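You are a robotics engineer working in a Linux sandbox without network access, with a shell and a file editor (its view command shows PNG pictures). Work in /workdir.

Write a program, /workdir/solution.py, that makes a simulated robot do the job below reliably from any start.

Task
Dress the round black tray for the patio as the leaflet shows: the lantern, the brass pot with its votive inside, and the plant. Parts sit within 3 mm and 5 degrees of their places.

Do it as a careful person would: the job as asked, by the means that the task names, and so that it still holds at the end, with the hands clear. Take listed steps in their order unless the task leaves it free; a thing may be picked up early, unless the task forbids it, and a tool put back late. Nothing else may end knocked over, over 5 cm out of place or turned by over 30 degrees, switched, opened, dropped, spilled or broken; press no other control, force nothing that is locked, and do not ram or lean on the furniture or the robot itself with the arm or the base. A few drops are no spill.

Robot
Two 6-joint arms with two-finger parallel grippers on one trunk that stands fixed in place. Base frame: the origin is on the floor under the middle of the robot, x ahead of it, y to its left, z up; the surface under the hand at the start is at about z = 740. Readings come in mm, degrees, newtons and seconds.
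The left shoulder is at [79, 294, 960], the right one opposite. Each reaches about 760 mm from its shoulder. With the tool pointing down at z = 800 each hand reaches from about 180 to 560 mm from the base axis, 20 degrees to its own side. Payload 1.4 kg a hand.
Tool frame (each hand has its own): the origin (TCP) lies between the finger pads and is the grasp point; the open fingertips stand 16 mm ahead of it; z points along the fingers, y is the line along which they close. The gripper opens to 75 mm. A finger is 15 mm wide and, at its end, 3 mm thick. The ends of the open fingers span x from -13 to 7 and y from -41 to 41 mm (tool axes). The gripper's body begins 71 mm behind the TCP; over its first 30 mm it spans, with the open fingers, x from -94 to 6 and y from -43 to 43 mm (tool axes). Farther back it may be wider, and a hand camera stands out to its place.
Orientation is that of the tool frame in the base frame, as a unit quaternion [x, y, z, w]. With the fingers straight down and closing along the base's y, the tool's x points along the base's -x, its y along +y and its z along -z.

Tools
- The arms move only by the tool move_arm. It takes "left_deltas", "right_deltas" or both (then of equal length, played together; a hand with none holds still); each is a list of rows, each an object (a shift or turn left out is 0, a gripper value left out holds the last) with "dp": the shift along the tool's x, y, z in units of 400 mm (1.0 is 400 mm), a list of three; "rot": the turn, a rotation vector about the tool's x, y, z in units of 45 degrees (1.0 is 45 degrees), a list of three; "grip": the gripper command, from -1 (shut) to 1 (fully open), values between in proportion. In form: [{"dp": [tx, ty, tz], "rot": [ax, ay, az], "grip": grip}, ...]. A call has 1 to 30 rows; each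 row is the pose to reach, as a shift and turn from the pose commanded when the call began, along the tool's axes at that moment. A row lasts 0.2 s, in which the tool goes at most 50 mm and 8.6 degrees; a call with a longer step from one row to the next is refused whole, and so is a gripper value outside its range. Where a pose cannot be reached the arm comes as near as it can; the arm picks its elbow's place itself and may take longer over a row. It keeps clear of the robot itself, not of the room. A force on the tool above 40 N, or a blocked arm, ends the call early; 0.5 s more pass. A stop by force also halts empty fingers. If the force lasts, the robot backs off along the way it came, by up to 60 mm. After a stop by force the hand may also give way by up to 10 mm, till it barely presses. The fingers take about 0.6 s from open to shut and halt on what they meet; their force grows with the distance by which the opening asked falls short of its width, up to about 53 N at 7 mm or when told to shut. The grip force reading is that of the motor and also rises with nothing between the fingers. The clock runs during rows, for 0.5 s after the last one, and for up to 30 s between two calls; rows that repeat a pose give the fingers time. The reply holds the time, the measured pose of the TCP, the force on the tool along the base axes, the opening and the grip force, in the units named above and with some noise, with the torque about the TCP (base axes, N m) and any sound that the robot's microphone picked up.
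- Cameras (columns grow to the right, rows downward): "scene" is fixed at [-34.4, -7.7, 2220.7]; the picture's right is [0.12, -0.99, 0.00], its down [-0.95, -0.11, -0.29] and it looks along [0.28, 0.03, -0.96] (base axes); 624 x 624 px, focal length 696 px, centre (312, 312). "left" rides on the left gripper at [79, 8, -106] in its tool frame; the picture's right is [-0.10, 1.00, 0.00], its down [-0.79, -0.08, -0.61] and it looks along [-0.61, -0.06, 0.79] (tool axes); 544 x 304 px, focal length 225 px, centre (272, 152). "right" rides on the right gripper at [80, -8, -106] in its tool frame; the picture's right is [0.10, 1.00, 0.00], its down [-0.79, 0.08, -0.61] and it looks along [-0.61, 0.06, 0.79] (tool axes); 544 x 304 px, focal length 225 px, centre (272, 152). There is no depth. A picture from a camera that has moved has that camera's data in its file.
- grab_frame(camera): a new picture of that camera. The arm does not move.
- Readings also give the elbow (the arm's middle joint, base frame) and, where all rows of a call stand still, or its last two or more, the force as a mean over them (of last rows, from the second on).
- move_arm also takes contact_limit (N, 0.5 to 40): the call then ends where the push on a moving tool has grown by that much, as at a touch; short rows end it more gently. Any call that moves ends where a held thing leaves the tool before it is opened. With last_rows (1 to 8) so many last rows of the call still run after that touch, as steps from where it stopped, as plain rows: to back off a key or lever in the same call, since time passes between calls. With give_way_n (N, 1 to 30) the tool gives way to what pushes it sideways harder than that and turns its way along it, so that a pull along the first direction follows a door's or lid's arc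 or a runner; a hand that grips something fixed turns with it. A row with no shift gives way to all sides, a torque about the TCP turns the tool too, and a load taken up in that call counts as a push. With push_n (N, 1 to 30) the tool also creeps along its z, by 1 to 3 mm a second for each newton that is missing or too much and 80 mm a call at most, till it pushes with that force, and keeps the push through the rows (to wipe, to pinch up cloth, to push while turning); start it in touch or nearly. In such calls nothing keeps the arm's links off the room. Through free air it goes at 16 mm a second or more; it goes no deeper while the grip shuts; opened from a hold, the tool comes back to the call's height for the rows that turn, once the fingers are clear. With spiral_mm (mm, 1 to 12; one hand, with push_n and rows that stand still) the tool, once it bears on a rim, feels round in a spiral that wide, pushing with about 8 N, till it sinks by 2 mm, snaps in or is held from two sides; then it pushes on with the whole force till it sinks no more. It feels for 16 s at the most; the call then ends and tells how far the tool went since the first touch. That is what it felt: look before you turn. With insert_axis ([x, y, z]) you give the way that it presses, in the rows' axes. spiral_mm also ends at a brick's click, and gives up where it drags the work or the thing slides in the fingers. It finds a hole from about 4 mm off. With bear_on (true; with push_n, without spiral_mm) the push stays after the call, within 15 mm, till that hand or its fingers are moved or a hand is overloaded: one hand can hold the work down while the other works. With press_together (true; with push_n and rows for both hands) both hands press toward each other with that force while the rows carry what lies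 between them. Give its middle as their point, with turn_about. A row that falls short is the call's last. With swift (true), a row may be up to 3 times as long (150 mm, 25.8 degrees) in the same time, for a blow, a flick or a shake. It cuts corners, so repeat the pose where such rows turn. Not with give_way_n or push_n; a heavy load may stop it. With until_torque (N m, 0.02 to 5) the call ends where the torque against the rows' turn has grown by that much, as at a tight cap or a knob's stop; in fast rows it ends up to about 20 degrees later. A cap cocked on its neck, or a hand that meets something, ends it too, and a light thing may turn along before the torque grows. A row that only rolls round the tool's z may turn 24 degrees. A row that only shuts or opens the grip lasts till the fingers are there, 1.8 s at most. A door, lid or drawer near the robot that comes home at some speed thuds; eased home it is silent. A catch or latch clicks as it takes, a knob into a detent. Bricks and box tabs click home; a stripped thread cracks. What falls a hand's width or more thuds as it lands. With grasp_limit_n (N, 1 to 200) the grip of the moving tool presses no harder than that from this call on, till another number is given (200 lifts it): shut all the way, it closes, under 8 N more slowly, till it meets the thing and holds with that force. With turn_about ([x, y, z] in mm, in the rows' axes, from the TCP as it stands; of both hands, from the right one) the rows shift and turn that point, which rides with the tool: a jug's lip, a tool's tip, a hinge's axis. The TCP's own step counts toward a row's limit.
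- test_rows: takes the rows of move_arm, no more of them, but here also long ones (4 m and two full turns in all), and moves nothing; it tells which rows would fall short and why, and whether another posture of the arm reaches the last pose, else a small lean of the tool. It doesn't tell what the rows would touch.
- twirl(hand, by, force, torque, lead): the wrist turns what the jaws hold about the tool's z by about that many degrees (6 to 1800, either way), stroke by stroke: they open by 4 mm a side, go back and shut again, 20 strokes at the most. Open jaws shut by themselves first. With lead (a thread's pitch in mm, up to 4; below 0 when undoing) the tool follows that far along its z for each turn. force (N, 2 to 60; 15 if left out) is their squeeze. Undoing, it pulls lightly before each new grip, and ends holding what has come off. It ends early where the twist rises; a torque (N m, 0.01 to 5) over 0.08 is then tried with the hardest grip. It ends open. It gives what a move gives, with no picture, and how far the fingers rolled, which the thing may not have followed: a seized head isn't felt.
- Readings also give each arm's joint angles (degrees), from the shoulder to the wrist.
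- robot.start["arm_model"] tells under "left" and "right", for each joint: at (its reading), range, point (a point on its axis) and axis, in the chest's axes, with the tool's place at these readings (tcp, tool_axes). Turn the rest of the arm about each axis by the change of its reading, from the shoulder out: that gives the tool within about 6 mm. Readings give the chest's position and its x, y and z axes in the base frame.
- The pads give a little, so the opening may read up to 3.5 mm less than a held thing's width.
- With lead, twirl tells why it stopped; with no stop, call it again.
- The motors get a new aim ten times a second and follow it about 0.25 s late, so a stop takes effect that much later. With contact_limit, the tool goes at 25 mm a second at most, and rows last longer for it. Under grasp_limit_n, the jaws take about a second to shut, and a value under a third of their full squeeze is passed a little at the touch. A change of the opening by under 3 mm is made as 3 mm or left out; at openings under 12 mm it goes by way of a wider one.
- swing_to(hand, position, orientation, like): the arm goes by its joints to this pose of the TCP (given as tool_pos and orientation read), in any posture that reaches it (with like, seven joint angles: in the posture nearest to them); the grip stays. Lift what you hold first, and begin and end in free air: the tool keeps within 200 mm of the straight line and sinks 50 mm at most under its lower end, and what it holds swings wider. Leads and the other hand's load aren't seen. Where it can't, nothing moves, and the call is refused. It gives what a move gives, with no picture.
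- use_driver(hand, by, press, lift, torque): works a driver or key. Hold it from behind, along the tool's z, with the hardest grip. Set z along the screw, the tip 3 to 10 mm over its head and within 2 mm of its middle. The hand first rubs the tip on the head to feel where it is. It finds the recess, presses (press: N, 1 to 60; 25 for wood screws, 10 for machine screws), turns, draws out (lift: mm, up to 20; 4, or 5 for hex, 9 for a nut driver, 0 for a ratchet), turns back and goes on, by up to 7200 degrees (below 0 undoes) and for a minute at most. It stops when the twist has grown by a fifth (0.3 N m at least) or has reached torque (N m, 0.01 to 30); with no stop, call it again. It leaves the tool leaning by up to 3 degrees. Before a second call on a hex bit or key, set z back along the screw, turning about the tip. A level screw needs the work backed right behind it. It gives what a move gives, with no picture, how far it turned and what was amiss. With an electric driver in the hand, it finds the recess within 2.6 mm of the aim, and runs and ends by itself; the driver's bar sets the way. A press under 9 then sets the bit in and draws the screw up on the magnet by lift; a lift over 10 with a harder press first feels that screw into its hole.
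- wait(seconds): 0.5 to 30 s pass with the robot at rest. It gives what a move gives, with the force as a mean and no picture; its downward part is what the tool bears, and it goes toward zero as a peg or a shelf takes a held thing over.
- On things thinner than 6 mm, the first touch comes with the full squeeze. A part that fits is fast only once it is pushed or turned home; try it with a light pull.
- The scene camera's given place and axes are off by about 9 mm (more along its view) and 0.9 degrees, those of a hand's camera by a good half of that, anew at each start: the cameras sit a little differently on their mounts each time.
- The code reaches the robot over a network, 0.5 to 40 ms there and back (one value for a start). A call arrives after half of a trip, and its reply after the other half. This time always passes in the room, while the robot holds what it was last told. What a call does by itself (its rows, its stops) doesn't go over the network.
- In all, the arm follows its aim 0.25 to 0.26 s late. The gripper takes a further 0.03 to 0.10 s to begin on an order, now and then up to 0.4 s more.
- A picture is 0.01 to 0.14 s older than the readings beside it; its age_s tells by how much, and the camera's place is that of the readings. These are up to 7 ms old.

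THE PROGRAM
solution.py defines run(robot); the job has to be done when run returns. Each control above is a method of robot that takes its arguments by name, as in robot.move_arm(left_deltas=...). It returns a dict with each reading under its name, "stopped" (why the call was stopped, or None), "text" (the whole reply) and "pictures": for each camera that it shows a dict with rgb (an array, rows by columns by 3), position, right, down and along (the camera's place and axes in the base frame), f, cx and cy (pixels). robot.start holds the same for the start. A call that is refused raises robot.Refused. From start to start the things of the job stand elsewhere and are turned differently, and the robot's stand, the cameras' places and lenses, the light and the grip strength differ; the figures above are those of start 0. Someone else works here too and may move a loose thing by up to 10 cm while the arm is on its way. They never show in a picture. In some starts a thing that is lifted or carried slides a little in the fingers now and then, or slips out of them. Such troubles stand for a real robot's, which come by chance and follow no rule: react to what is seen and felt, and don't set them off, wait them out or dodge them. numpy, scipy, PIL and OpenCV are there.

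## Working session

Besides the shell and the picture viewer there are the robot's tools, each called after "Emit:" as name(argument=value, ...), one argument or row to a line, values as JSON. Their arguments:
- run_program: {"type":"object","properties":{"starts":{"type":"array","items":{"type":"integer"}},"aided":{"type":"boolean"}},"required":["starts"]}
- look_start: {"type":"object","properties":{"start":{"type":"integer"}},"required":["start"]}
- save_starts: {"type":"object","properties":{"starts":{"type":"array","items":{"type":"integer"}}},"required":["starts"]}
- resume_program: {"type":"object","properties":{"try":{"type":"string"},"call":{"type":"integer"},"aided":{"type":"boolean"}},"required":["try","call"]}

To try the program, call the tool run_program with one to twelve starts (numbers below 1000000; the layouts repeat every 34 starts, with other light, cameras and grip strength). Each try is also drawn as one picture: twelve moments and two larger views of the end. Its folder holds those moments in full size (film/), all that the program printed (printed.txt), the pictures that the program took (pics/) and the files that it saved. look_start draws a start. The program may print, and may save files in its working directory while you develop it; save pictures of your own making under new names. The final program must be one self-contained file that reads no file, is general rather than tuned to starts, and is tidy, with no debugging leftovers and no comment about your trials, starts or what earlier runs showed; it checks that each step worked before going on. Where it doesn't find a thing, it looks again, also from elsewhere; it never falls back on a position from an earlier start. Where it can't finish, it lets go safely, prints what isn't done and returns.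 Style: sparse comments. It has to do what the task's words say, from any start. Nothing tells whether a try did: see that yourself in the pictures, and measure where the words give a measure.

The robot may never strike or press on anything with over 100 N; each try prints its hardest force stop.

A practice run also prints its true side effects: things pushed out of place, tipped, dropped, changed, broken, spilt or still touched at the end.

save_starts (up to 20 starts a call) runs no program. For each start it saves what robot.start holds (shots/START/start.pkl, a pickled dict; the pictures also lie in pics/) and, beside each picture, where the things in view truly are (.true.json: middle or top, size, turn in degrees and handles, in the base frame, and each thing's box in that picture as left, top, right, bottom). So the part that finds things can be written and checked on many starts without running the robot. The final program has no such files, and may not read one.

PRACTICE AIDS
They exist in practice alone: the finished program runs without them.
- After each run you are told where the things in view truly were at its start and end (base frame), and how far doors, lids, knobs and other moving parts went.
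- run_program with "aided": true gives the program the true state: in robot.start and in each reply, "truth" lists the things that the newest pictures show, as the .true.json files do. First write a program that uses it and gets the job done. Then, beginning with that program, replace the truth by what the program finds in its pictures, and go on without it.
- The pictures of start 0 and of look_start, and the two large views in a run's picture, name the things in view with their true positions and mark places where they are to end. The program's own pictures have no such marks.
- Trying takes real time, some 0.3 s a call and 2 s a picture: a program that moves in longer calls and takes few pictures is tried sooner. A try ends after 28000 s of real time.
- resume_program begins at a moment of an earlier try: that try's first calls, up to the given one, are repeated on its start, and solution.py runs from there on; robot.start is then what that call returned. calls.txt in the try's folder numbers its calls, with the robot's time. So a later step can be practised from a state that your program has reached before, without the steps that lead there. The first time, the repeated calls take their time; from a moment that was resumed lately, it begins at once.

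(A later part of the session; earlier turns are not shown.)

```bash
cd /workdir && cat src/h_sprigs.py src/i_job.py
```

```text
# ---------------------------------------------------------------- sprigs

FINGERTIP = np.array([-4.5, 0, 16])


class Gardener(Hands):
    """Sprigs are planted with a slanted grip on their leaves, while the other hand watches."""

    def holes(self):
        """The planter's holes as seats, the farthest first."""
        seats = [Seat(self.planter, hole - [0, 0, SPRIG_DEPTH], SPRIG_DEPTH, SPRIG_DEPTH + 22) for hole in HOLES]
        return sorted(seats, key=lambda seat: -seat.spot() @ [2, 1, 0])

    def lookouts(self, arm, tool, mouth):
        """Readings for the other arm to watch a hole from, from two sides if there is room."""
        watcher, now = self.other(arm), arm.q
        probes = mouth + np.array([[0, 0, 2], [0, 0, 14], [0, 0, 30]])
        arm.q = arm.solve(self.aim(arm, tool, mouth + [0, 0, 3]))
        posts = [list(itertools.islice(self.viewpoints(watcher, probes, 175, 48, bearing * RAD, row=70), 4)) for bearing in (60, 200, 135)]
        arm.q = now
        return [some for some in posts if some]

    def plant(self, arm, seat):
        """Sets the held sprig into a hole. It is let go only once it has gone well in."""
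        sprig, watcher = arm.held, self.other(arm)
        for tool in self.approaches(arm, seat):
            if posts := self.lookouts(arm, tool, seat.spot() + [0, 0, SPRIG_DEPTH]):
                break
        else:
            raise Trouble('the hole cannot be watched')

        def move(height, aside=0.):
            above = sprig.spot()[Z] - seat.spot()[Z] - SPRIG_DEPTH
            touching = min(height, above) < 2
            if touching and height > max(above, 0):
                arm.glide(shift(z=height + 2 - above) @ arm.tool(), touching=True)
            goal = self.aim(arm, tool, seat.spot() + aside + [0, 0, SPRIG_DEPTH + height])
            dbg('turned', norm(gap(goal, tool)[3:]) / RAD)
            if norm(gap(goal, tool)[3:]) > 14 * RAD:
                raise Trouble('the sprig has turned in the fingers')
            arm.glide(goal, touching=height < 2)
            if touching:
                self.planter.loosen((.2, .2, 0), (0, 0, .2))
            self.check_load(arm, .15, .7 + touching, self.planter, eye=watcher)
            beside, above = seat.miss(sprig)
            return beside, above - SPRIG_DEPTH

        def enters(depth):
            beside, above = move(-depth)
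            return beside < 2.5 and above < 4 - depth

        def take_bearings(mm, degrees):
            self.check_load(arm, mm, degrees, self.planter)
            seen = 0
            for some in posts:
                try:
                    self.go_to_any(watcher, some)
                except Trouble:
                    continue
                self.check_load(arm, 0, 0, self.planter, eye=watcher)
                seat.miss(sprig)  # dbg
                seen += 1
            if not seen:
                raise Trouble('the hole cannot be watched')
            posts.reverse()

        aside = 7 * unit((seat.spot() - self.planter.spot()) * [1, 1, 0])
        self.go(arm, arm.solve(self.aim(arm, tool, seat.spot() + aside + [0, 0, SPRIG_DEPTH + 32])))
        take_bearings(1, 3)
        move(16, aside)
        for attempt in range(6):
            if attempt > 1:
                move(24)
                take_bearings(1.5, 4)
            move(10)
            for more in (0, .2, .4, .6):
                if (beside := move(6)[0]) < 1 + more:
                    break
            if beside < 2.2 + .2 * attempt and enters(9) and enters(21):
                break
        else:
            raise Trouble('the sprig does not go into its hole')
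        self.leave_upright(arm, seat, self.aim(arm, tool, seat.spot()))
        view = self.look(watcher, self.planter, sprig)
        self.park(watcher)
        return view

    def leave_upright(self, arm, seat, tool):
        """A sprig may tip to any side in its hole. So it is let go leaning toward the hand, and then nudged upright."""
        sprig, ahead, drift = arm.held, unit(tool[:3, 2] * [1, 1, 0]), np.zeros(3)

        def fork(depth):
            """The tool pose in which the half-shut fingertips are this deep in the leaves of an upright sprig."""
            return pose(tool[:3, :3], seat.spot() + [0, 0, 108] + (depth - 16) * ahead) @ shift(*-FINGERTIP)

        pivot = seat.spot() + [0, 0, SPRIG_DEPTH / 2]
        with contextlib.suppress(Trouble):
            arm.glide(pose(turn(3.3 * RAD * np.cross(ahead, UP)), pivot) @ shift(*-pivot - [0, 0, .5]) @ tool, touching=True)
        sprig.hand_to(None)
        dbg('release', 50)
        arm.grip(arm.hold.width + 13)
        arm.hold = None
        self.socket(sprig, seat.spot())
        arm.glide(fork(-14), 4.)
        arm.grip(32)
        self.look(arm, self.planter)
        for depth in -3.5, -1.1, -.2, .3, .5:
            arm.glide(shift(*-drift) @ fork(depth))
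            self.look(arm, self.planter)
            off = gap(arm.tool() @ shift(*FINGERTIP), fork(depth) @ shift(*FINGERTIP))[:3]
            dbg('nudge', depth, off @ np.c_[ahead, np.cross(UP, ahead), UP] + [depth, 0, 0])
            if depth + off @ ahead > -.4:
                break
            drift += .6 * np.clip(off, -2.5, 2.5)
        arm.send([arm.command] * 3, 44)  # half-shut fingers would drag the leaves back with them
        arm.glide(arm.tool() @ shift(z=-25), 4.)

    def shows_planted(self, sprig, views):
        """Whether a sprig shows in its hole: in these pictures, or else in closer ones."""
        if any(self.leafy(view, sprig) for view in views):
            return True
        self.park(self.left)
        for slant in 5, 25, 40:
            self.view_from(self.right, sprig.spot() + [0, 0, LEAVES], 210, slant, through=self.sprigs)
            if self.leafy(self.look(self.right, self.planter), sprig):
                return True
        return False


# ---------------------------------------------------------------- the job

FLOOR = 5.
PLAN = (7.7, -84.7), (-76.7, 35.8), (69.9, 48.3)  # the leaflet's plant, pot and lantern, from the tray's middle
SWEEP = (660, 110, 30), (630, 380, 25), (440, 440, 5), (430, 240, 5), (270, 360, 0)
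SPRIG_SWEEP = (340, -380, 38), (200, -490, 20), (120, -270, 15), (-20, -400, 5), (-90, -520, 0)
SEARCH_ORDER = 'leaflet', 'planter', 'sleeve', 'pot', 'lantern base', 'lantern lid', 'pot lid', 'candle', 'votive', 'block'


class Job(Gardener):
    """The leaflet's steps, each checked and tried again if it went wrong."""

    def __init__(self, robot):
        super().__init__(robot)
        tray, pot, base, sleeve = (self.parts[name] for name in ('tray', 'pot', 'lantern base', 'sleeve'))
        self.redos_left = 4
        right, front, back = (Seat(tray, (x, y, FLOOR)) for x, y in PLAN)
        self.seats = {'planter': right, 'pot': front, 'lantern base': back,
                      'votive': Seat(pot, (0, 0, 5), 7.5, 57, front), 'candle': Seat(base, (0, 0, 7), 20.5, 0, back),
                      'sleeve': Seat(base, (0, 0, 7), 8.5, 90, back),
                      'pot lid': Seat(pot, (0, 0, 54.7), 7, 0, front), 'lantern lid': Seat(sleeve, (0, 0, 142.7), 7, 0, back)}

    def survey(self, arm, spots, distance=400, lowest=None, bearing=None, through=None):
        """Pictures of spots of the table, leaving out those that the camera cannot get to."""
        views = []
        for x, y, slant in spots:
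            try:
                self.view_from(arm, np.array([x, y, TABLE]), distance, slant, row=78, bearing=bearing,
                               lowest=lowest or (940 if x < 500 else 990), through=through or self.known())
                views.append(self.look(arm))
            except Trouble as trouble:
                dbg('skipped view', x, y, trouble)
        return views

    def sweep(self, arm, jitter=0.):
        """Pictures of an arm's side of the table."""
        self.park(self.other(arm))
        spots = np.array(SWEEP) * [1, arm.side, 1] + [0, 40, 0]
        return self.survey(arm, spots + self.random.normal(size=spots.shape) * [jitter, jitter, 0], 400 - jitter)

    def calibrate(self, arm):
        """Looks at the tray from several sides."""
        self.park(self.other(arm))
        views = []
        for slant, twist in (20, 0), (10, 55), (28, -50), (5, -20), (35, 20), (15, 80):
            spot = np.array([400, 45 + 40 * arm.side, TABLE]) if self.tray.T is None else self.tray.spot()
            self.view_from(arm, spot, 370, slant, twist=twist * arm.side * RAD, row=95, lowest=975, through=self.known())
            views.append(self.look(arm, *[self.tray] * (self.tray.T is not None)))
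            if self.tray.T is None:
                self.find(self.tray, views[-1:])
            if sum(self.sighted(view, self.tray) for view in views) == 3:
                self.learn_wood(views)
                return views
        self.tray.T = None
        raise Trouble('the tray was not found')

    def explore(self):
        views = []
        for arm in self.arms:
            views += self.calibrate(arm)[:1] + self.sweep(arm)
        for more in (True, True, False):
            for name in SEARCH_ORDER:
                if self.parts[name].T is None:
                    self.find(self.parts[name], views)
            if all(part.T is not None for part in self.parts.values()) or not more:
                break
            views = self.sweep(self.right, 40) + self.sweep(self.left, 40)
        if self.leaflet.T is None:
            raise Trouble('the leaflet was not found')
        self.spot_sprigs()

    def loose_sprigs(self):
        return [sprig for sprig in self.sprigs if sprig not in self.placed]

    def spot_sprigs(self):
        """Finds the loose sprigs anew, also behind the leaflet and, after setbacks, on the tray."""
        arm, jitter = self.right, 12 * min(self.setbacks, 4)
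        for either in self.arms:
            self.rise(either)
        self.park(self.left)
        views = []
        for spot, slant, distance, bearing in ((100, -200), 50, 300, -100), ((70, -230), 35, 260, -135):
            x, y = (self.leaflet.T @ [*spot, 0, 1])[:2] + self.random.normal(size=2) * jitter / 2
            views += self.survey(arm, [(x, y, slant)], distance + 20, 900, bearing * RAD)
        spots = np.array(SPRIG_SWEEP + ((0, -60, 15), (-60, -200, 10)) * (self.setbacks > 1), float)
        spots[:, :2] += self.tray.spot()[:2] + self.random.normal(size=(len(spots), 2)) * jitter
        views += self.survey(arm, spots, 335, 920)
        if self.block.T is None or self.block.missed > 1:
            self.find(self.block, views)
        self.find_sprigs(views, self.loose_sprigs())

    def nearest_arm(self, spot):
        return min(self.arms, key=lambda arm: norm((arm.shoulder - spot) * [0, 1, 0] + [0, 30, 0]))

    def rise(self, arm):
        """Lifts a hand straight up, above all that may stand where it is not expected."""
        height = TABLE + 200 - arm.tool()[Z, 3]
        if height > 0:
            self.go(arm, self.raised(arm, arm.q, height))

    def end_views(self, thing):
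        """Pictures of a lying part from above and from both its ends, which tell its top from its bottom."""
        x, y, _ = thing.middle()
        arm, heading = self.nearest_arm(thing.spot()), np.arctan2(thing.T[Y, Z], thing.T[X, Z])
        self.park(self.other(arm))
        return [view for slant, end in ((45, 0), (45, np.pi), (10, 0))
                for view in self.survey(arm, [(x, y, slant)], 170 + thing.shape.height, TABLE + 60, heading + end, [thing, self.tray])]

    def search(self, thing):
        """Looks for a lost part: around where it last was, then over the whole table."""
        last, thing.T = None if thing.T is None else thing.spot(), None
        seat = self.seats.get(thing.name)

        def spotted(views, near=None):
            if seat and seat.depth and seat.host in self.placed and self.find(thing, views, seat.spot()[Z] + 2, seat.spot(), 30, lean=3):
                return True
            levels = (TABLE, near), (TABLE + FLOOR, self.tray.spot())
            if any(self.find(thing, views, *level) for level in levels):
                return True
            for z, around in levels if thing.shape.on_side is not None else ():
                if self.find(thing, views, z, around, lying=True):
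                    middle = thing.middle()
                    return self.find(thing, self.end_views(thing) + views[-2:], z, middle, lying=True)
            return len(views) > 4 and self.find(thing, views, TABLE + 9, near, lean=8)

        for arm in self.arms:
            self.rise(arm)
        if last is not None:
            arm, views = self.nearest_arm(last), []
            self.park(self.other(arm))
            for dx, dy in (0, 0), (70, 70), (-70, -70), (70, -70), (-70, 70):
                views += self.survey(arm, [(last[X] + dx, last[Y] + dy, 5)], 330, 940)
                if len(views) > 1 and spotted(views, last):
                    return
        views = []
        for arm in self.arms:
            views += self.sweep(arm, 30) + self.survey(arm, [(*self.tray.spot()[:2], 10)])
        if not spotted(views):
            raise Trouble(f'the {thing.name} was not found')

    def inspect(self, thing, distance=210, times=None):
        """Looks at a thing from close by, and finds a part again if it has gone."""
        is_sprig = thing in self.sprigs
        wanted = times or 1 + is_sprig
        for slant in 15, 32, 5, 40, 22:
            if thing.T is None or thing.missed > 1:
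                if is_sprig:
                    break
                self.search(thing)
            spot = thing.middle() + UP * thing.shape.height / 2 * thing.T[Z, Z] * (not is_sprig)
            arm = self.nearest_arm(spot)
            self.park(self.other(arm))
            self.view_from(arm, spot, distance, slant, through=[thing, *self.sprigs])
            missed = thing.missed
            if self.sighted(self.look(arm, thing), thing):
                thing.missed, wanted = 0, wanted - 1
            else:
                thing.missed = max(thing.missed, missed + 1)
            if not wanted:
                return
        raise Trouble(f'the {thing.name} cannot be made out')

    def put_aside(self, thing, avoid):
        self.inspect(thing)
        _, arm, grasp = self.choose(thing, None, self.arms)
        if not arm:
            raise Trouble(f'the {thing.name} is out of reach')
        self.take(arm, thing, HOLDS[thing.name], grasp)
        self.put_down(arm, avoid)

    def stand_up(self, thing):
        """Sets a part that has fallen over upright, after turning it on the table if need be."""
        for _ in range(3):
            if thing.tilt() < 45 * RAD:
                return
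            (_, hold, grasp), arm = min(((self.rearrangement(arm, thing), arm) for arm in self.arms), key=lambda option: option[0][0])
            dbg('stand up', thing.name, arm.name, _, hold and np.arccos(-grasp[2, 2]) / RAD)
            if not hold:
                self.make_room(thing, lambda: any(self.rearrangement(arm, thing)[1] for arm in self.arms))
            else:
                self.take(arm, thing, hold, grasp)
                self.put_down(arm)
            self.inspect(thing)
        raise Trouble(f'the {thing.name} lies on its side')

    def make_room(self, thing, works):
        """Moves a neighbour without which taking a thing works, or else the thing itself, to a free place."""
        loose = [other for other in self.known() if other.name in self.seats and other not in self.placed]
        for other in sorted(loose, key=lambda other: norm(other.spot() - thing.spot()) or np.inf):
            if other is not thing:
                T, other.T = other.T, None
                helps, other.T = norm(T[:3, 3] - thing.spot()) < 300 and works(), T
            if (other is thing or helps) and self.choose(other, None, self.arms)[1]:
                return self.put_aside(other, thing)
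        raise Trouble(f'the {thing.name} is out of reach')

    def sits(self, arm, thing, seat):
        """Whether a part that has been let go shows in its place."""
        self.rest(thing, seat.host, seat.spot, 1. if seat.depth else 100.)
        views = [self.look(arm, seat.host, thing)]
        for slant in (0, 20):
            self.view_from(arm, thing.spot() + [0, 0, thing.shape.height], 300 - 50 * bool(seat.depth), slant, row=85, through=self.known())
            views.append(self.look(arm, seat.host, thing))
            if self.sighted(views[-1], thing):
                break
        seat.miss(thing)  # dbg
        off = thing.spot() - seat.target()
        twist = wrap(np.arctan2(thing.T[Y, X], thing.T[X, X]), np.pi / 2) if thing is self.planter else 0
        return (any(self.sighted(view, thing) for view in views) and norm(off[:2]) < seat.leeway + .3 + .2 * self.setbacks
                and abs(off[Z]) < 2.5 and max(thing.tilt(), abs(twist)) < 2.5 * RAD)

    def fit_part(self, name):
        thing, seat = self.parts[name], self.seats[name]
        if seat.host.missed and not self.covered(seat.host):
            self.inspect(seat.host, 210 + seat.host.shape.radius)
        self.inspect(thing)
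        self.stand_up(thing)
        if not self.choose(thing, seat, self.arms)[1]:
            self.make_room(thing, lambda: self.choose(thing, seat, self.arms)[1])
            self.inspect(thing)
        _, arm, grasp = self.choose(thing, seat, self.arms)
        if not arm:
            raise Trouble(f'the {name} is out of reach')
        self.take(arm, thing, HOLDS[name], grasp)
        try:
            self.lower(arm, seat)
        finally:
            self.park(self.other(arm))
        self.let_go(arm)
        if not self.sits(arm, thing, seat):
            raise Trouble(f'the {name} is not in its place')
        self.placed[thing] = seat
        dbg('placed', name, [(other.name, round(norm((other.spot() - seat.root.spot())[:2]), 1)) for other in self.stack(seat)])

    def strayed(self, thing, limit=2.8):
        """Whether a part that has been placed is no longer where the plan has it."""
        if thing.T is None:
            return True
        off = thing.spot() - self.placed[thing].root.spot()
        return thing not in self.sprigs and (norm(off[:2]) > limit or thing.tilt() > 4 * RAD)

    def undo_strays(self):
        """Frees the first part that has strayed of what stands over it, so that it is set anew."""
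        planted = len(self.loose_sprigs()) < len(self.sprigs)
        for lowest, seat in self.placed.items():
            if lowest in self.sprigs or lowest is self.planter and planted or not self.redos_left:
                continue
            if lowest.missed > 2 and not self.covered(lowest):
                self.persist(self.inspect, lowest, 260)
            if self.strayed(lowest, 2.3 if self.redos_left > 2 else 2.8):
                dbg('UNSTACK', lowest.name)
                self.redos_left -= 1
                stack = self.stack(seat)
                for thing in stack[:stack.index(lowest):-1]:
                    del self.placed[thing]
                    self.persist(self.put_aside, thing, lowest)
                del self.placed[lowest]
                return

    def ready_sprig(self, arm, seat):
        """A sprig that lies well for planting. If none does, one is laid out anew.

        Those that stand in the block come last: pulling at them may jolt others off it.
        """
        for turns_left in (2, 1, 0):
            if any(sprig.T is None or sprig.missed for sprig in self.loose_sprigs()):
                self.spot_sprigs()
            loose = [sprig for sprig in self.loose_sprigs() if sprig.T is not None]
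            if not loose:
                raise Trouble('no more sprigs were found')
            for sprig in filter(seat.holds, loose):
                return sprig
            loose = [sprig for sprig in loose if sprig.tilt() > 8 * RAD or self.setbacks > 3] or loose
            cost, sprig = min(((self.choose(sprig, seat, [arm])[0], sprig) for sprig in loose), key=lambda option: option[0])
            if cost < 15 - 4 * turns_left + self.setbacks or not turns_left:
                break
            better, other = min(((self.rearrangement(arm, sprig)[0], sprig) for sprig in loose), key=lambda option: option[0])
            if not np.isfinite(better) or better > cost + 4:
                break
            self.inspect(other)
            _, hold, grasp = self.rearrangement(arm, other)
            dbg('rearrange', better, hold and hold.width, hold is ASKEW)
            if hold:
                self.take(arm, other, hold, grasp)
                self.lay_down(arm)
                self.inspect(other, times=1)
        return sprig

    def fit_sprig(self, seat):
        arm, views = self.right, []
        sprig = self.ready_sprig(arm, seat)
        if not seat.holds(sprig):
            self.inspect(sprig)
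            grasp = self.choose(sprig, seat, [arm])[2]
            if grasp is None:
                raise Trouble('no sprig is within reach')
            self.take(arm, sprig, HOLDS['sprig'], grasp)
            views.append(self.plant(arm, seat))
        if not (self.shows_planted(sprig, views) and seat.holds(sprig)):
            sprig.missed = 1
            raise Trouble('a sprig is not in its hole')
        self.socket(sprig, seat.spot())
        self.placed[sprig] = seat
        dbg('placed sprig')

    def free_hands(self):
        """Puts down what the hands hold and draws them back."""
        for arm, gently in itertools.product(self.arms, (True, True, False)):
            try:
                if arm.held and arm.grips() and gently:
                    self.put_down(arm)
                elif arm.hold:
                    if arm.held and arm.grips():
                        self.sink(arm)
                    if arm.held:
                        arm.held.missed = 1
                    self.let_go(arm)
            except Trouble as trouble:
                dbg('TROUBLE in recovery', trouble)

    def persist(self, step, *arguments):
        """Tries a step until it has worked. Parts that have gone from their places are found first."""
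        for self.setbacks in range(8):
            try:
                for part in self.vanished():
                    self.inspect(part)
                return step(*arguments)
            except (Trouble, ValueError) as trouble:
                dbg('TROUBLE', repr(trouble), trace=not isinstance(trouble, Trouble))
                last = trouble
                self.free_hands()
        raise last

    def fit_parts(self):
        while to_do := [name for name in self.seats if self.parts[name] not in self.placed]:
            self.persist(self.fit_part, to_do[0])
            self.undo_strays()

    def fit_sprigs(self):
        for sprig in self.loose_sprigs():
            sprig.missed = 1
        for seat in self.holes():
            if all(norm(seat.spot() - taken.spot()) > 20 for taken in self.placed.values()):
                self.persist(self.fit_sprig, seat)

    def review(self):
        """Looks over the finished tray. A sprig that does not show no longer counts as placed."""
        views = []
        for arm in self.arms:
            self.park(self.other(arm))
            self.view_from(arm, self.tray.spot() + [0, 0, 90], 300, 10, row=95, through=self.known())
            views.append(self.look(arm, self.tray, self.parts['lantern lid'], self.parts['pot lid']))
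        for sprig in self.sprigs:
            if sprig in self.placed and not self.shows_planted(sprig, views):
                del self.placed[sprig]
        dbg('review', [(thing.name, round(float(norm((thing.spot() - seat.root.spot())[:2])), 1), thing.missed) for thing, seat in self.placed.items()])

    def left_over(self):
        things = [self.parts[name] for name in self.seats] + self.sprigs
        return [thing.name for thing in things if thing not in self.placed or self.strayed(thing)]

    def dress(self):
        self.persist(self.explore)
        for last_round in False, True:
            self.fit_parts()
            self.fit_sprigs()
            self.persist(self.review)
            if last_round or not self.left_over():
                return
            self.undo_strays()

    def finish(self):
        for arm in self.arms:
            try:
                self.park(arm)
            except Trouble as trouble:
                print(f'Not parked: {trouble}.')
        missing = self.left_over()
        print(f'Not in place: {", ".join(missing)}.' if missing else 'The tray is dressed.')


def run(robot):
    job = Job(robot)
    try:
        job.dress()
    except Exception as trouble:
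        dbg('TROUBLE, the last', repr(trouble), trace=True)
        print(f'Stopped: {trouble}.')
        job.free_hands()
    job.finish()
```

```bash
cd /workdir && cat src/c_arm.py src/f_plan.py
```

```text
# ---------------------------------------------------------------- arms

MOUNTS = {'left': (-28.441, -31.367, 91.766), 'right': (-30.581, -27.72, 81.083)}
ZERO, WOBBLE, LASH, FLEX, FOOT, LENS = (slice(6 * k, 6 * k + 6) for k in range(6))
WOBBLE_SIZE = np.array([.06, .06, .07, .12, .12, .1]) * RAD
STIFFNESS = np.array([80., 80, 80, 10, 10, 10])
FINGER_CUTS = ((16, -4.5, 6, 2.5), (9, -10, 7.5, 3), (1, -17, 8, 3.8), (-8, -23, 9, 5), (-17, -29, 9.5, 6.3),
               (-28, -36, 10.5, 10), (-40, -48, 11.5, 14), (-52, -68, 12.5, 18), (-62, -94, 14, 18))
FINGER_DOTS = np.array([(x, y, z) for z, back, front, thick in FINGER_CUTS
                        for x in np.linspace(back, front, int((front - back) / 22) + 2) for y in (0, thick)])
BODY_BALLS = np.array([(x, y, -76, 15) for x in (-76, -44, -8) for y in (-30, 0, 30)]
                      + [(-44, 0, z, 33) for z in (-100, -130, -160, -185)] + [(-80, 0, -100, 16)]
                      + [(x, 0, -118, 10) for x in (5, 25, 45, 62)] + [(85, 0, -115, 26)], float)
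HAND_RADII = np.r_[BODY_BALLS[:, 3], np.zeros(2 * len(FINGER_DOTS))]


def hand_dots(opening):
    finger = FINGER_DOTS + [0, opening / 2, 0]
    return np.vstack([BODY_BALLS[:, :3], finger, finger * [1, -1, 1]])


class Friction:
    """Learns how far each joint's command has to lead the joint, and where a stop has left the robot's command."""

    def __init__(self):
        self.x = np.r_[np.zeros(6), .33, .45, .3, 1, 1, 1, 0, -.03, -.04, 0, -.5, 0, 0, .125, .16, .35, .1, 0, 0]
        self.P = np.diag(np.r_[[.12] * 6, .08, [.15] * 5, 0, .02, .02, .2, .3, 0, 0, .025, .025, .2, .2, 0, 0, [0] * 6] ** 2)

    @staticmethod
    def terms(way, torque, per_kg):
        diagonal = [np.eye(6) * v[..., None] for v in (1 + 0 * way, way, torque, way * abs(torque))]
        return np.concatenate(diagonal + [-(per_kg / STIFFNESS / RAD)[..., None]], -1)

    def expect_load(self, kg):
        k = len(self.x) - 1
        self.x[k] = kg
        self.P[k] = self.P[:, k] = 0
        self.P[k, k] = (kg / 4) ** 2

    def expect_offset(self, twists):
        self.P[-6:, -6:] += 1.5 ** 2 * (twists @ twists.T + 4 * np.eye(6))

    def learn(self, terms, twists, ran, lead, travel):
        """Learns from the joints that ran. Returns how far the robot's command is from the one assumed."""
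        to_joints = np.linalg.solve(twists.T @ twists + .1 * np.eye(6), twists.T)
        H, surprise = np.c_[terms, -to_joints][ran], (lead - terms @ self.x)[ran]
        self.P[:6, :6] += np.diag(np.full(6, .02 ** 2 + .07 ** 2 * min(travel, 1)))
        gain = self.P @ H.T @ np.linalg.inv(H @ self.P @ H.T + np.diag(.17 ** 2 + surprise ** 2 / 6))
        step = gain @ surprise
        self.x += step[:-6]
        self.P -= gain @ H @ self.P
        return to_joints @ step[-6:]


class Arm:
    """One arm: where it truly is, and moves that make up for its friction."""

    def __init__(self, job, name):
        self.job, self.name, self.side = job, name, 1 if name == 'left' else -1
        self.shoulder = np.array([60., 300. * self.side, 960.])
        self.error = np.zeros(36)
        self.error[LASH] = np.array([-.17, -.07, -.03, -.07, -.09, -.08]) * RAD
        self.error[FLEX] = np.array([0, .07, .05, .7, 1., 0]) * RAD
        self.error[FOOT] = sigmas((9, 0, -3), (0, -1, 0))
        self.index = job.belief.add(self, np.r_[
            np.array([.8, .8, .8, 2.5, 1.5, 1.5]) * RAD, WOBBLE_SIZE, np.full(6, .05 * RAD),
            np.array([0, .06, .08, .3, .4, 0]) * RAD, sigmas((7, 2, 3), (.4, .6, 0)), sigmas((4.5, 3, 6), .45)])
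        start = job.robot.start
        self.q = self.command = self.reading(start)
        self.width, self.opening = start[name + '_width'], OPEN
        camera = np.r_[start['pictures'][name]['position'], 1]
        self.mount = pose(turn(np.array(MOUNTS[name]) * RAD), (inverse(chain(self.shoulder, self.q)[0]) @ camera)[:3])
        self.lash = np.zeros(6)
        self.friction = Friction()
        self.held = self.hold = None
        self.hand_looks = 0

    def nudge(self, step):
        self.error += step

    def reading(self, reply):
        a, s = reply[self.name + '_joint angles'], -self.side
        q = np.array([s * a[0], a[1], a[3], a[4], s * (90 - a[5]), s * a[6]]) * RAD
        T, points, axes = chain(self.shoulder, q)
        J = np.cross(axes, T[:3, 3] - points).T
        return q + J.T @ np.linalg.solve(J @ J.T + 30 ** 2 * 20 * np.eye(3), reply[self.name + '_tool_pos'] - T[:3, 3])

    def torques(self, q):
        T, points, axes = chain(self.shoulder, q)
        spot = self.held.T @ [0, 0, self.held.shape.height / 2, 1] if self.held else np.array([0, 0, 0, 1.])
        per_kg = load_lever(points, axes, (T @ spot)[..., :3])
        return own_weight(points, axes) + (self.held.shape.kg if self.held else 0) * per_kg, per_kg

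    def twists(self):
        """How a degree of each joint's command shifts and turns the commanded pose, in mm."""
        _, points, axes = chain(self.shoulder, self.command)
        return np.c_[np.cross(axes, self.shoulder + [400, 0, -100] - points), 250 * axes].T * RAD

    def slack(self, q, lash):
        e = self.error
        return e[ZERO] + e[WOBBLE] + e[LASH] * lash + e[FLEX] * self.torques(q)[0]

    def footing(self):
        return nudged(shift(*self.shoulder), self.error[FOOT]) @ shift(*-self.shoulder)

    def links(self, q, lash=0.):
        T, points, axes = chain(self.shoulder, q + self.slack(q, lash))
        foot = self.footing()
        return foot @ T, carry(foot, points), axes @ foot[:3, :3].T

    def balls(self, q, opening):
        """Centres and radii of balls that cover the links and the hand, and the tool's pose."""
        T, points, axes = self.links(q)
        links = [points[..., k, :] * (1 - f) + points[..., k + 1, :] * f
                 for k, steps in ((1, (.45, .7)), (2, (0, .2, .4, .6, .8)), (3, (0,))) for f in steps]
        links.append(points[..., 4, :] + 55 * axes[..., 4, :])
        radii = np.r_[np.full(len(links) - 1, 46.), 38, HAND_RADII]
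        return np.concatenate([np.stack(links, -2), carry(T, hand_dots(opening))], -2), radii, T

    def tool(self):
        return self.links(self.q, self.lash)[0]

    def lens(self):
        return nudged(self.mount, self.error[LENS])

    def camera(self):
        return self.tool() @ self.lens()

    def solve(self, T, lash=0.):
        """The readings at which the tool truly has these poses."""
        bent = joints_for(self.shoulder, inverse(self.footing()) @ T)
        return bent - self.slack(bent - self.slack(bent, lash), lash)

    def jacobian(self, spot, with_lens=False):
        """How a spot that rides on the tool, or on the camera, depends on all estimates."""
        T, points, axes = self.links(self.q, self.lash)
        joints = np.c_[np.cross(axes, spot - points), axes].T
        lens = lever(spot - (T @ self.lens())[:3, 3]) @ both(T) * with_lens
        J = np.zeros((6, len(self.job.belief.P)))
        J[:, self.index] = np.hstack([joints, joints, joints * self.lash, joints * self.torques(self.q)[0],
                                      lever(spot - points[0]), lens])
        return J

    def moved(self, q, via=()):
        """Follows the play in the joints to a new reading, and lets the local calibration fade."""
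        for step in np.diff([self.q, *via, q], axis=0):
            self.lash = np.clip(self.lash + step / (.2 * RAD), -1, 1)
        keep = np.exp(-norm(q - self.q) / (35 * RAD))
        P, index = self.job.belief.P, self.index[WOBBLE]
        P[index] *= keep
        P[:, index] *= keep
        self.job.belief.loosen(index, WOBBLE_SIZE * np.sqrt(1 - keep ** 2))
        self.error[WOBBLE] *= keep
        self.q = q

    def send(self, commands, opening=None, **limits):
        """Plays joint commands, one to a row. False if the robot cut them short."""
        if opening is not None:
            self.opening = opening
        commands = np.clip(commands, LOW - 2.2 * RAD, HIGH + 2.2 * RAD)
        for first in range(0, len(commands), 30):
            part = commands[first:first + 30]
            steps = inverse(chain(self.shoulder, self.command)[0]) @ chain(self.shoulder, part)[0]
            turns = Rotation.from_matrix(steps[:, :3, :3]).as_rotvec() / (45 * RAD)
            rows = [{'dp': (T[:3, 3] / 400).tolist(), 'rot': w.tolist(), 'grip': 2 * self.opening / OPEN - 1}
                    for T, w in zip(steps, turns)]
            try:
                self.reply = self.job.robot.move_arm(**{self.name + '_deltas': rows}, **limits)
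            except self.job.robot.Refused as refusal:
                raise Trouble(f'a move of the {self.name} arm was refused') from refusal
            self.command, self.width = part[-1], self.reply[self.name + '_width']
            idle = self.job.other(self)
            idle.moved(idle.reading(self.reply))  # it may creep
            short = any('out of reach' in key for key in self.reply)
            if short or self.reply['stopped']:
                dbg('CUT', self.name, self.reply['stopped'], [k for k in self.reply if 'reach' in k])
                for arm in self.job.arms if self.reply['stopped'] else [self]:
                    arm.command = arm.reading(self.reply)
                    arm.friction.expect_offset(arm.twists())
                return False
        return True

    def play(self, path, opening=None, touching=False, hold=1):
        """Follows joint readings, one to a row, with the commands leading by the friction."""
        path = np.vstack([self.q, path])
        steps = np.diff(path, axis=0)
        way = np.sign(steps) * (abs(steps).sum(0) > .08 * RAD)
        way = np.vstack([way[:1], way])
        for k in range(1, len(way)):
            way[k] = np.where(abs(steps[k - 1]) > .003 * RAD, way[k], way[k - 1])
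        commands = path + Friction.terms(way, *self.torques(path)) @ self.friction.x * RAD
        rows = [self.command]
        for u in commands:
            size = gap(*chain(self.shoulder, np.array([u, rows[-1]]))[0])
            n = int(max(norm(size[:3]) / 46, norm(size[3:]) / (8 * RAD))) + 1
            rows.extend(np.linspace(rows[-1], u, n + 1)[1:])
        done = self.send(rows[1:] + rows[-1:] * hold, opening)
        q = self.reading(self.reply)
        run = np.where(np.logical_and.accumulate((way[1:] == way[-1])[::-1])[::-1], steps, 0).sum(0)
        ran = way[-1] * (run + q - path[-1]) > .15 * RAD
        self.moved(q, [q - run - q + path[-1]] if done and len(steps) > 1 and (abs(run - steps.sum(0)) > .1 * RAD).any() else ())
        if not done:
            if not self.reply['stopped']:
                self.command = q + (commands - path)[norm(path - q, axis=1).argmin()]  # a move that falls short keeps its lead
            raise Trouble(f'the {self.name} arm was stopped')
        if not touching:
            terms, lead = Friction.terms(way[-1], *self.torques(q)), (self.command - q) / RAD
            self.command = self.command + self.friction.learn(terms, self.twists(), ran, lead, norm(path[-1] - path[0])) * RAD
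        dbg('play', self.name[0], len(rows), 'q', q / RAD, 'err', (q - path[-1]) / RAD, 'way', way[-1].astype(int), level=2)

    def travel(self, legs, speed=40., opening=None, touching=False):
        """Runs along legs of closely spaced joint readings, easing in and out of each."""
        path = []
        for leg in legs:
            T = chain(self.shoulder, leg)[0]
            length = np.maximum(norm(np.diff(T[:, :3, 3], axis=0), axis=1), norm(np.diff(leg, axis=0), axis=1) * 330)
            way = np.r_[0, np.cumsum(length + 1e-9)]
            pace = np.minimum(np.arange(int(way[-1] / speed) + 3) + 1, 3.)
            f = np.cumsum(np.minimum(pace, pace[::-1]))
            path.append(np.column_stack([np.interp(f / f[-1] * way[-1], way, joint) for joint in leg.T]))
        self.play(np.vstack(path), opening, touching)

    def glide(self, goal, speed=2.5, touching=False):
        """A slow straight move that ends as exactly at a tool pose as the joints allow."""
        start, end = self.tool(), self.solve(goal, self.lash)
        end = self.solve(goal, np.clip(self.lash + (end - self.q) / (.2 * RAD), -1, 1))
        step = gap(goal, start)
        f = np.linspace(0, 1, int(np.clip(max(norm(step[:3]), 200 * norm(step[3:])) / speed, 3, 26)) + 1)[:, None]
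        path = self.solve(nudged(start, f * step))
        if not np.isfinite(path).all() or not within(end, -2 * RAD):
            raise Trouble(f'the {self.name} arm cannot reach that far')
        self.play((path + (1 - f) * (self.q - path[0]) + f * (end - path[-1]))[1:], touching=touching)

    def grips(self):
        return self.hold.least < self.width < self.hold.width + 9

    def grip(self, opening, newtons=200):
        """Sets the fingers, with the joints relaxed to the middle of their friction."""
        rest = self.q + Friction.terms(np.zeros(6), *self.torques(self.q)) @ self.friction.x * RAD
        done = self.send(np.linspace(self.command, rest, 3)[[1, 2, 2, 2, 2, 2]], opening, grasp_limit_n=newtons)
        for _ in range(8 * (opening == 0)):
            before = self.width
            done = done and self.send(np.array([rest] * 3))
            if before - self.width < .4:
                break
        self.moved(self.reading(self.reply))
        if not done:
            raise Trouble(f'the {self.name} hand was stopped')


# ---------------------------------------------------------------- planning

POST = Shape([(0, 0), (52, 0), (52, 125), (0, 125)])
GUARD = Shape([(-156, 0), (156, 0), (156, 63), (-156, 63)], depth=850)
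LOW_ZONE = Shape([(-150, 0), (170, 0), (170, 38), (-150, 38)], depth=500)
TALL_ZONE = Shape([(0, 0), (300, 0), (300, 300), (0, 300)], depth=500)
WALL = Shape([(0, 0), (60, 0), (60, 600), (0, 600)], depth=2000)
PARKED = np.array([72, -5, 95, 80, 0, 0]) * RAD


class Planner(Scene):
    """Collision-free moves and places to look from."""

    def solids(self, ignore=()):
        """The things, the robot's own stand, the wall and the neighbours' stretches of the table."""
        if self.tray.T is None:
            return self.bodies(ignore) + [TRUNK]
        low = 800 + 4 * min(self.setbacks, 4)
        zones = (LOW_ZONE, 0, low), (LOW_ZONE, 0, -low), (TALL_ZONE, 190, 920), (TALL_ZONE, 190, -920), (WALL, 440, 0)
        return self.bodies(ignore) + [TRUNK] + [(zone, shift(*self.tray.spot() + [x, y, 0])) for zone, x, y in zones]

    def clearance(self, arm, q, opening=None, ignore=(), floor=TABLE, alone=False):
        """The least distance to anything, for each row of joint readings. alone: as if it had no load and no partner."""
        centres, radii, T = arm.balls(q, arm.width if opening is None else opening)
        big = radii >= 15
        as_read = carry(shift(z=-797) @ chain(arm.shoulder, q)[0], hand_dots(OPEN))
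        guard = 4 * (GUARD.distance(as_read) - np.maximum(radii[9:], 6.5) - 6).min(-1)
        if arm.held and not alone:
            skin = carry(T @ arm.held.T, arm.held.shape.skin)
            centres, radii = np.concatenate([centres, skin], -2), np.r_[radii, np.zeros(skin.shape[-2])]
            big = np.r_[big, np.arange(skin.shape[-2]) % 9 == 0]
        room = (centres[..., Z] - radii).min(-1) - floor
        room = np.where(room > 0, room * (1 + 2 * alone), room)
        for shape, there in self.solids([arm.held, *ignore]):
            room = np.minimum(room, (shape.distance(carry(inverse(there), centres)) - radii).min(-1) + shape.give)
        post = POST.distance(centres[..., 8:, :] - arm.shoulder + [0, 0, 70]) - radii[8:]
        own = norm(centres[..., 8:, :][..., big[8:], None, :] - centres[..., None, :4, :], axis=-1) - radii[8:][big[8:], None] - 38
        room = np.min([room, guard, post.min(-1), own.min((-1, -2))], 0)
        if alone:
            return room
        theirs, sizes, _ = self.other(arm).balls(self.other(arm).q, self.other(arm).width)
        keep = (sizes >= 15) | (np.arange(len(sizes)) % 6 == 0)
        few = big | (np.arange(len(radii)) % 6 == 0)
        apart = norm(centres[..., few, None, :] - theirs[keep], axis=-1) - radii[few, None] - sizes[keep] - 20
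        return np.minimum(room, apart.min((-1, -2)))

    @staticmethod
    def leg(arm, a, b):
        """Joint readings from a to b: straight and without tipping the hand, if the arm can."""
        ends = arm.links(np.array([a, b]))[0]
        f = np.linspace(0, 1, int(max(norm(ends[1, :3, 3] - ends[0, :3, 3]) / 14, abs(b - a).max() / (4 * RAD))) + 3)[:, None]
        plain = a + f * (b - a)
        R = arm.links(plain)[0][:, :3, :3]
        up = (R @ unit(ends[0, 2, :3] * (1 - f) + ends[1, 2, :3] * f)[..., None])[..., 0]
        level = arm.solve(pose(turn(np.cross(up, [0, 0, 1])) @ R, ends[0, :3, 3] * (1 - f) + ends[1, :3, 3] * f))
        level[[0, -1]] = a, b
        smooth = within(level[1:-1], -RAD).all() and abs(np.diff(level, axis=0)).max() < 12 * RAD
        return level if smooth else plain

    @staticmethod
    def raised(arm, q, height):
        """Readings that put the tool this much higher, as straight above as the arm can."""
        T = arm.links(q)[0]
        inward = unit((arm.shoulder - T[:3, 3]) * [1, 1, 0])
        for back in (0, 15, 40):
            higher = arm.solve(shift(*inward * back + [0, 0, height]) @ T)
            if within(higher):
                return higher
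        return np.clip(q - [0, height / 450, 0, 0, 0, 0], LOW, HIGH)

    def route(self, arm, goal, opening, level, margin=14.):
        """The shortest low way to these readings that keeps clear, if possible above a level, as a list of legs."""
        ends = np.array([arm.q, goal])
        spots = arm.links(ends)[0][:, :3, 3]
        floor = TABLE + 14
        at_ends = self.clearance(arm, ends, opening, floor=floor)
        checked = {}

        def free(a, b):
            key = a.tobytes() + b.tobytes()
            if key not in checked:
                leg = self.leg(arm, a, b)
                T = arm.links(leg)[0]
                needed = margin
                for k in (0, 1):
                    away = np.maximum(norm(T[:, :3, 3] - spots[k], axis=1), 100 * abs(leg - ends[k]).max(1))
                    aside = norm(T[:, :2, 3] - spots[k, :2], axis=1) + 60 * abs(leg - ends[k])[:, [0, 4, 5]].max(1)
                    needed = np.minimum(needed, at_ends[k] - 2 + .08 * away + .3 * aside)
                checked[key] = leg if (self.clearance(arm, leg, opening, floor=floor) >= needed).all() else None
            return checked[key]

        def attempt(stops):
            stops = [q for k, q in enumerate(stops) if k == 0 or abs(q - stops[k - 1]).max() > 1e-4]
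            legs = []
            for a, b in zip(stops, stops[1:]):
                legs.append(free(a, b))
                if legs[-1] is None:
                    return None
            return legs

        top = spots[:, Z].max()
        heights = [(0, 0)] + sorted({tuple(np.maximum(z - spots[:, Z], 0)) for z in np.r_[
            spots[:, Z].min() + np.arange(15, top - spots[:, Z].min(), 25), top + np.array([0, 15, 30, 50, 75, 105, 140, 190])]})
        heights.sort(key=lambda pair: (spots[:, Z] + pair).min() < level)
        stages = [[self.raised(arm, q, h) if h > 1 else q for q, h in zip(ends, pair)] for pair in heights]
        for a, b in stages:
            legs = attempt([arm.q, a, b, goal])
            if legs is not None:
                return legs
        random = np.random.default_rng(0)
        starts = [a for a, _ in stages if attempt([arm.q, a]) is not None]
        stops = [b for _, b in stages if attempt([b, goal]) is not None]
        for k in range(260):
            a, b = starts[random.integers(len(starts))], stops[random.integers(len(stops))]
            f = random.uniform()
            via = a + f * (b - a) + random.normal(size=6) * (6 + k / 8) * RAD
            if within(via) and (not arm.held or arm.links(via)[0][2, :3] @ arm.tool()[2, :3] > .9 - k / 600):
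                legs = attempt([arm.q, a, via, b, goal])
                if legs is not None:
                    return legs
        if margin > 5:
            return self.route(arm, goal, opening, level, 5.)
        raise Trouble(f'no free way for the {arm.name} arm')

    def go(self, arm, goal, opening=None, level=TABLE):
        """Moves to these readings, and sets the empty fingers on the way."""
        legs = self.route(arm, goal, None if opening is None else max(opening, arm.width), level)
        dbg('go', arm.name, len(legs), arm.links(goal)[0][:3, 3], goal / RAD, level=2)
        if legs:
            arm.travel(legs, 26. if arm.held else 42., opening)
        elif opening is not None:
            arm.grip(opening)

    def park(self, arm, insist=True):
        """Swings an arm out to its side, if need be after the other one."""
        goal = PARKED * [arm.side, 1, 1, 1, 1, 1]
        try:
            if abs(goal - arm.q).max() > 3 * RAD:
                self.go(arm, goal, None if arm.held else OPEN)
        except Trouble:
            if not insist or self.other(arm).hold:
                raise
            self.park(self.other(arm), False)
            self.park(arm, False)

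    @staticmethod
    def strain(q):
        """A cost for postures near the joints' limits or with the arm stretched out."""
        spare = np.minimum(q - LOW, HIGH - q)
        spare[..., 2] = np.minimum(spare[..., 2], q[..., 2] - STRETCHED)
        return (np.maximum(1 - spare / (22 * RAD), 0) ** 2).sum(-1) + .15 * (q[..., 4:] ** 2).sum(-1)

    def viewpoints(self, arm, probes, distance, slant=15., bearing=None, twist=None, row=62, lowest=0., through=()):
        """Readings at which these points show well above the fingers, at about this distance and slant; best first."""
        spot = probes.mean(0)
        home = np.arctan2(*(arm.shoulder - spot)[1::-1])
        d, tilt, around, roll = grid(distance * np.array([.85, 1, 1.2, 1.5]), np.arange(0, 80, 9) * RAD,
                                     np.arange(0, 360, 20) * RAD, np.array([0, -30, 30, -60, 60, -90, 90, -125, 125, 180]) * RAD)
        aimed = shift(*spot) @ spin(Z, home + around + np.pi) @ spin(Y, np.pi - tilt) @ shift(z=-d) @ spin(Z, roll + np.pi / 2)
        tools = aimed @ spin(X, np.arctan2(row - CENTRE[1], FOCAL)) @ inverse(arm.lens())
        q = arm.solve(tools)
        cost = abs(tilt / RAD - slant) / 14 + 3.5 * abs(np.log(d / distance)) + self.strain(q) + .4 * norm(q - arm.q, axis=1)
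        if bearing is not None:
            cost += 3 * np.sin(tilt) * abs(wrap(home + around - bearing))
        if twist is not None:
            cost += 3 * abs(q[:, 5] - twist)
        order = np.argsort(cost)
        order = order[within(q[order], 2 * RAD) & (tools[order, Z, 3] > lowest)]
        centres, radii, _ = self.other(arm).balls(self.other(arm).q, self.other(arm).width)
        for first in range(0, len(order), 60):
            batch = order[first:first + 60]
            for k in batch[self.clearance(arm, q[batch], OPEN) > 18]:
                eye = aimed[k, :3, 3]
                ray = np.linspace(probes, eye, 25).reshape(-1, 3)
                if (norm(ray[:, None] - centres, axis=2) > radii + 6).all() and not self.hidden(probes, eye, through, 12., 1.):
                    yield q[k]

    def view_from(self, arm, spot, distance, slant=15., **wishes):
        """Moves the camera to where it sees a spot."""
        self.go_to_any(arm, self.viewpoints(arm, spot + circle(18, 0, np.arange(4) * np.pi / 2), distance, slant, **wishes))

    def go_to_any(self, arm, goals):
        for goal in itertools.islice(goals, 6):
            try:
                return self.go(arm, goal, None if arm.held else OPEN)
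            except Trouble as trouble:
                dbg('no way', trouble)
        raise Trouble(f'the {arm.name} camera finds no place to look from')
```

```bash
cd /workdir && cat lg.sh && cat t142.py && ./lg.sh 048_start456 'rearrange|TROUBLE|at grasp|gripped sprig|lifted sprig|placed sprig|choose sprig' 170 | tail -70
```

```text
#!/bin/bash
# lg.sh run [pattern] [width] [from] [to]
grep -v "^    \[" $(ls -d runs/$1* | head -1)/log.txt | awk -F'[][]' -v a=${4:-0} -v b=${5:-99999} '($2+0>=a && $2+0<=b) || $0 !~ /^\[/' | grep -E "${2:-gripped|placed|TROUBLE|moved|CUT|Error|END|no way|rearr}" | cut -c1-${3:-190}
# right-arm moves with true sprig near the hand:  run from to
import sys,pickle,glob,numpy as np
from scipy.spatial.transform import Rotation as Ro
d=glob.glob(f'runs/{sys.argv[1]}*')[0];log=pickle.load(open(d+'/log.pkl','rb'))
over={}
import re
for l in open(d+'/log.txt'):
    m=re.match(r'\[(\d+)\] over sprig (.*)',l)
    if m: over[int(m[1])]=m[2]
for c in range(int(sys.argv[2]),int(sys.argv[3])+1):
    n,k,r=log[c]
    if n!='move_arm' or 'right_deltas' not in k: continue
    tcp=np.array(r['right_tool_pos']);R=Ro.from_quat(r['right_orientation']).as_matrix()
    t=r.get('truth') or []
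    sp=sorted([(np.linalg.norm(np.array(x['centre'])-tcp),x['centre'],x['tilt'],x['yaw']) for x in t if 'boxwood' in x['name']])[:1]
    s=sp and sp[0]
    print(c,tcp,'pitch %.0f'%np.degrees(np.arccos(-R[2,2])),'w',r['right_width'],'F',r['right_grasp_force'],s and (s[1],s[2]),s and np.round(R.T@(np.array(s[1])-tcp)),over.get(c+1,''))
[186] at grasp [-0.94  0.25 -0.62 -0.2  -0.02  0.17]
[214] at grasp [-1.97 -1.43 -2.85 -0.3   0.08 -1.41]
[268] at grasp [-1.03  0.09 -0.72 -0.25 -0.16  0.  ]
[303] at grasp [-0.69 -0.06 -0.26  0.13  0.04 -0.09]
[338] choose sprig None inf pitch None
[338] choose sprig None inf pitch None
[338] choose sprig None inf pitch None
[338] choose sprig None inf pitch None
[342] rearrange 1.8 7 False
[348] at grasp [-0.11 -0.65  0.08  0.03 -0.11  0.16]
[350] gripped sprig 5.0
[353] lifted sprig 5.0 [0.02 0.9  0.05 0.01 0.12 0.06]
[362] choose sprig None inf pitch None
[362] choose sprig None inf pitch None
[362] choose sprig right 0.16 pitch 48.0
[362] choose sprig None inf pitch None
[366] choose sprig right 0.16 pitch 48.0
[372] at grasp [1.57 0.01 0.74 0.05 0.15 0.1 ]
[375] gripped sprig 35.5
[378] lifted sprig 35.5 [ 1.62  0.18  1.35  0.44  0.61 -0.13]
[416] placed sprig
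[416] choose sprig None inf pitch None
[416] choose sprig None inf pitch None
[416] choose sprig None inf pitch None
[420] rearrange 2.36 37 False
[426] at grasp [-0.27 -0.56  0.87  0.08  0.1  -0.12]
[429] gripped sprig 35.2
[432] lifted sprig 35.2 [ 3.94 -0.95  1.49  0.17  0.39 -0.16]
[441] choose sprig right 0.95 pitch 48.0
[441] choose sprig None inf pitch None
[441] choose sprig None inf pitch None
[445] choose sprig right 0.95 pitch 48.0
[452] at grasp [-1.21  1.33 -0.26  0.11  0.16 -0.13]
[455] gripped sprig 36.2
[458] lifted sprig 36.2 [ 0.91 -0.27 -1.45  0.32  0.79 -0.33]
[493] placed sprig
[493] choose sprig None inf pitch None
[493] choose sprig None inf pitch None
[497] rearrange 6.89 37 True
[503] at grasp [ 1.17  1.82  0.18  0.04 -0.17  0.15]
[507] gripped sprig 34.5
[510] lifted sprig 34.5 [ 9.27  9.28  1.85 -0.99  0.75  0.86]
[519] choose sprig right 0.66 pitch 48.0
[519] choose sprig None inf pitch None
[523] choose sprig right 0.68 pitch 48.0
[530] at grasp [-1.69  2.04  2.16 -0.02 -0.04 -0.34]
[533] gripped sprig 35.5
[536] lifted sprig 35.5 [-1.01  0.01 -0.17  0.32  0.93 -0.18]
[575] placed sprig
[575] choose sprig None inf pitch None
[580] rearrange 7.49 37 True
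[587] at grasp [ 7.63  1.9   6.7   0.11 -1.62  0.14]
[589] at grasp [ 4.34  0.67  4.4   0.07 -0.86  0.04]
[591] at grasp [ 4.47  0.61  5.31  0.08 -0.87  0.03]
[593] at grasp [ 3.58  0.66  4.44  0.07 -0.8   0.05]
[597] gripped sprig 26.8
[600] lifted sprig 26.8 [25.27  2.57 10.04  4.04  2.77  7.31]
[602] TROUBLE Trouble('the right arm was stopped')
[619] choose sprig None inf pitch None
[623] rearrange 7.21 37 False
[629] at grasp [-0.35  2.67 -2.08  0.06  0.31  0.46]
[632] gripped sprig 35.2
[635] lifted sprig 35.2 [-2.64 -1.53  0.75  0.12 -0.05  0.5 ]
[645] choose sprig right 4.91 pitch 48.0
[649] choose sprig right 5.2 pitch 48.0
[655] at grasp [ 4.32 -1.8   2.33  0.33 -0.44 -0.35]
[657] at grasp [ 0.24  1.37  0.8  -0.04 -0.79  0.2 ]
[660] gripped sprig 35.8
[663] lifted sprig 35.8 [ 2.26 -0.   -0.61  0.58  1.19  0.29]
[703] placed sprig
```

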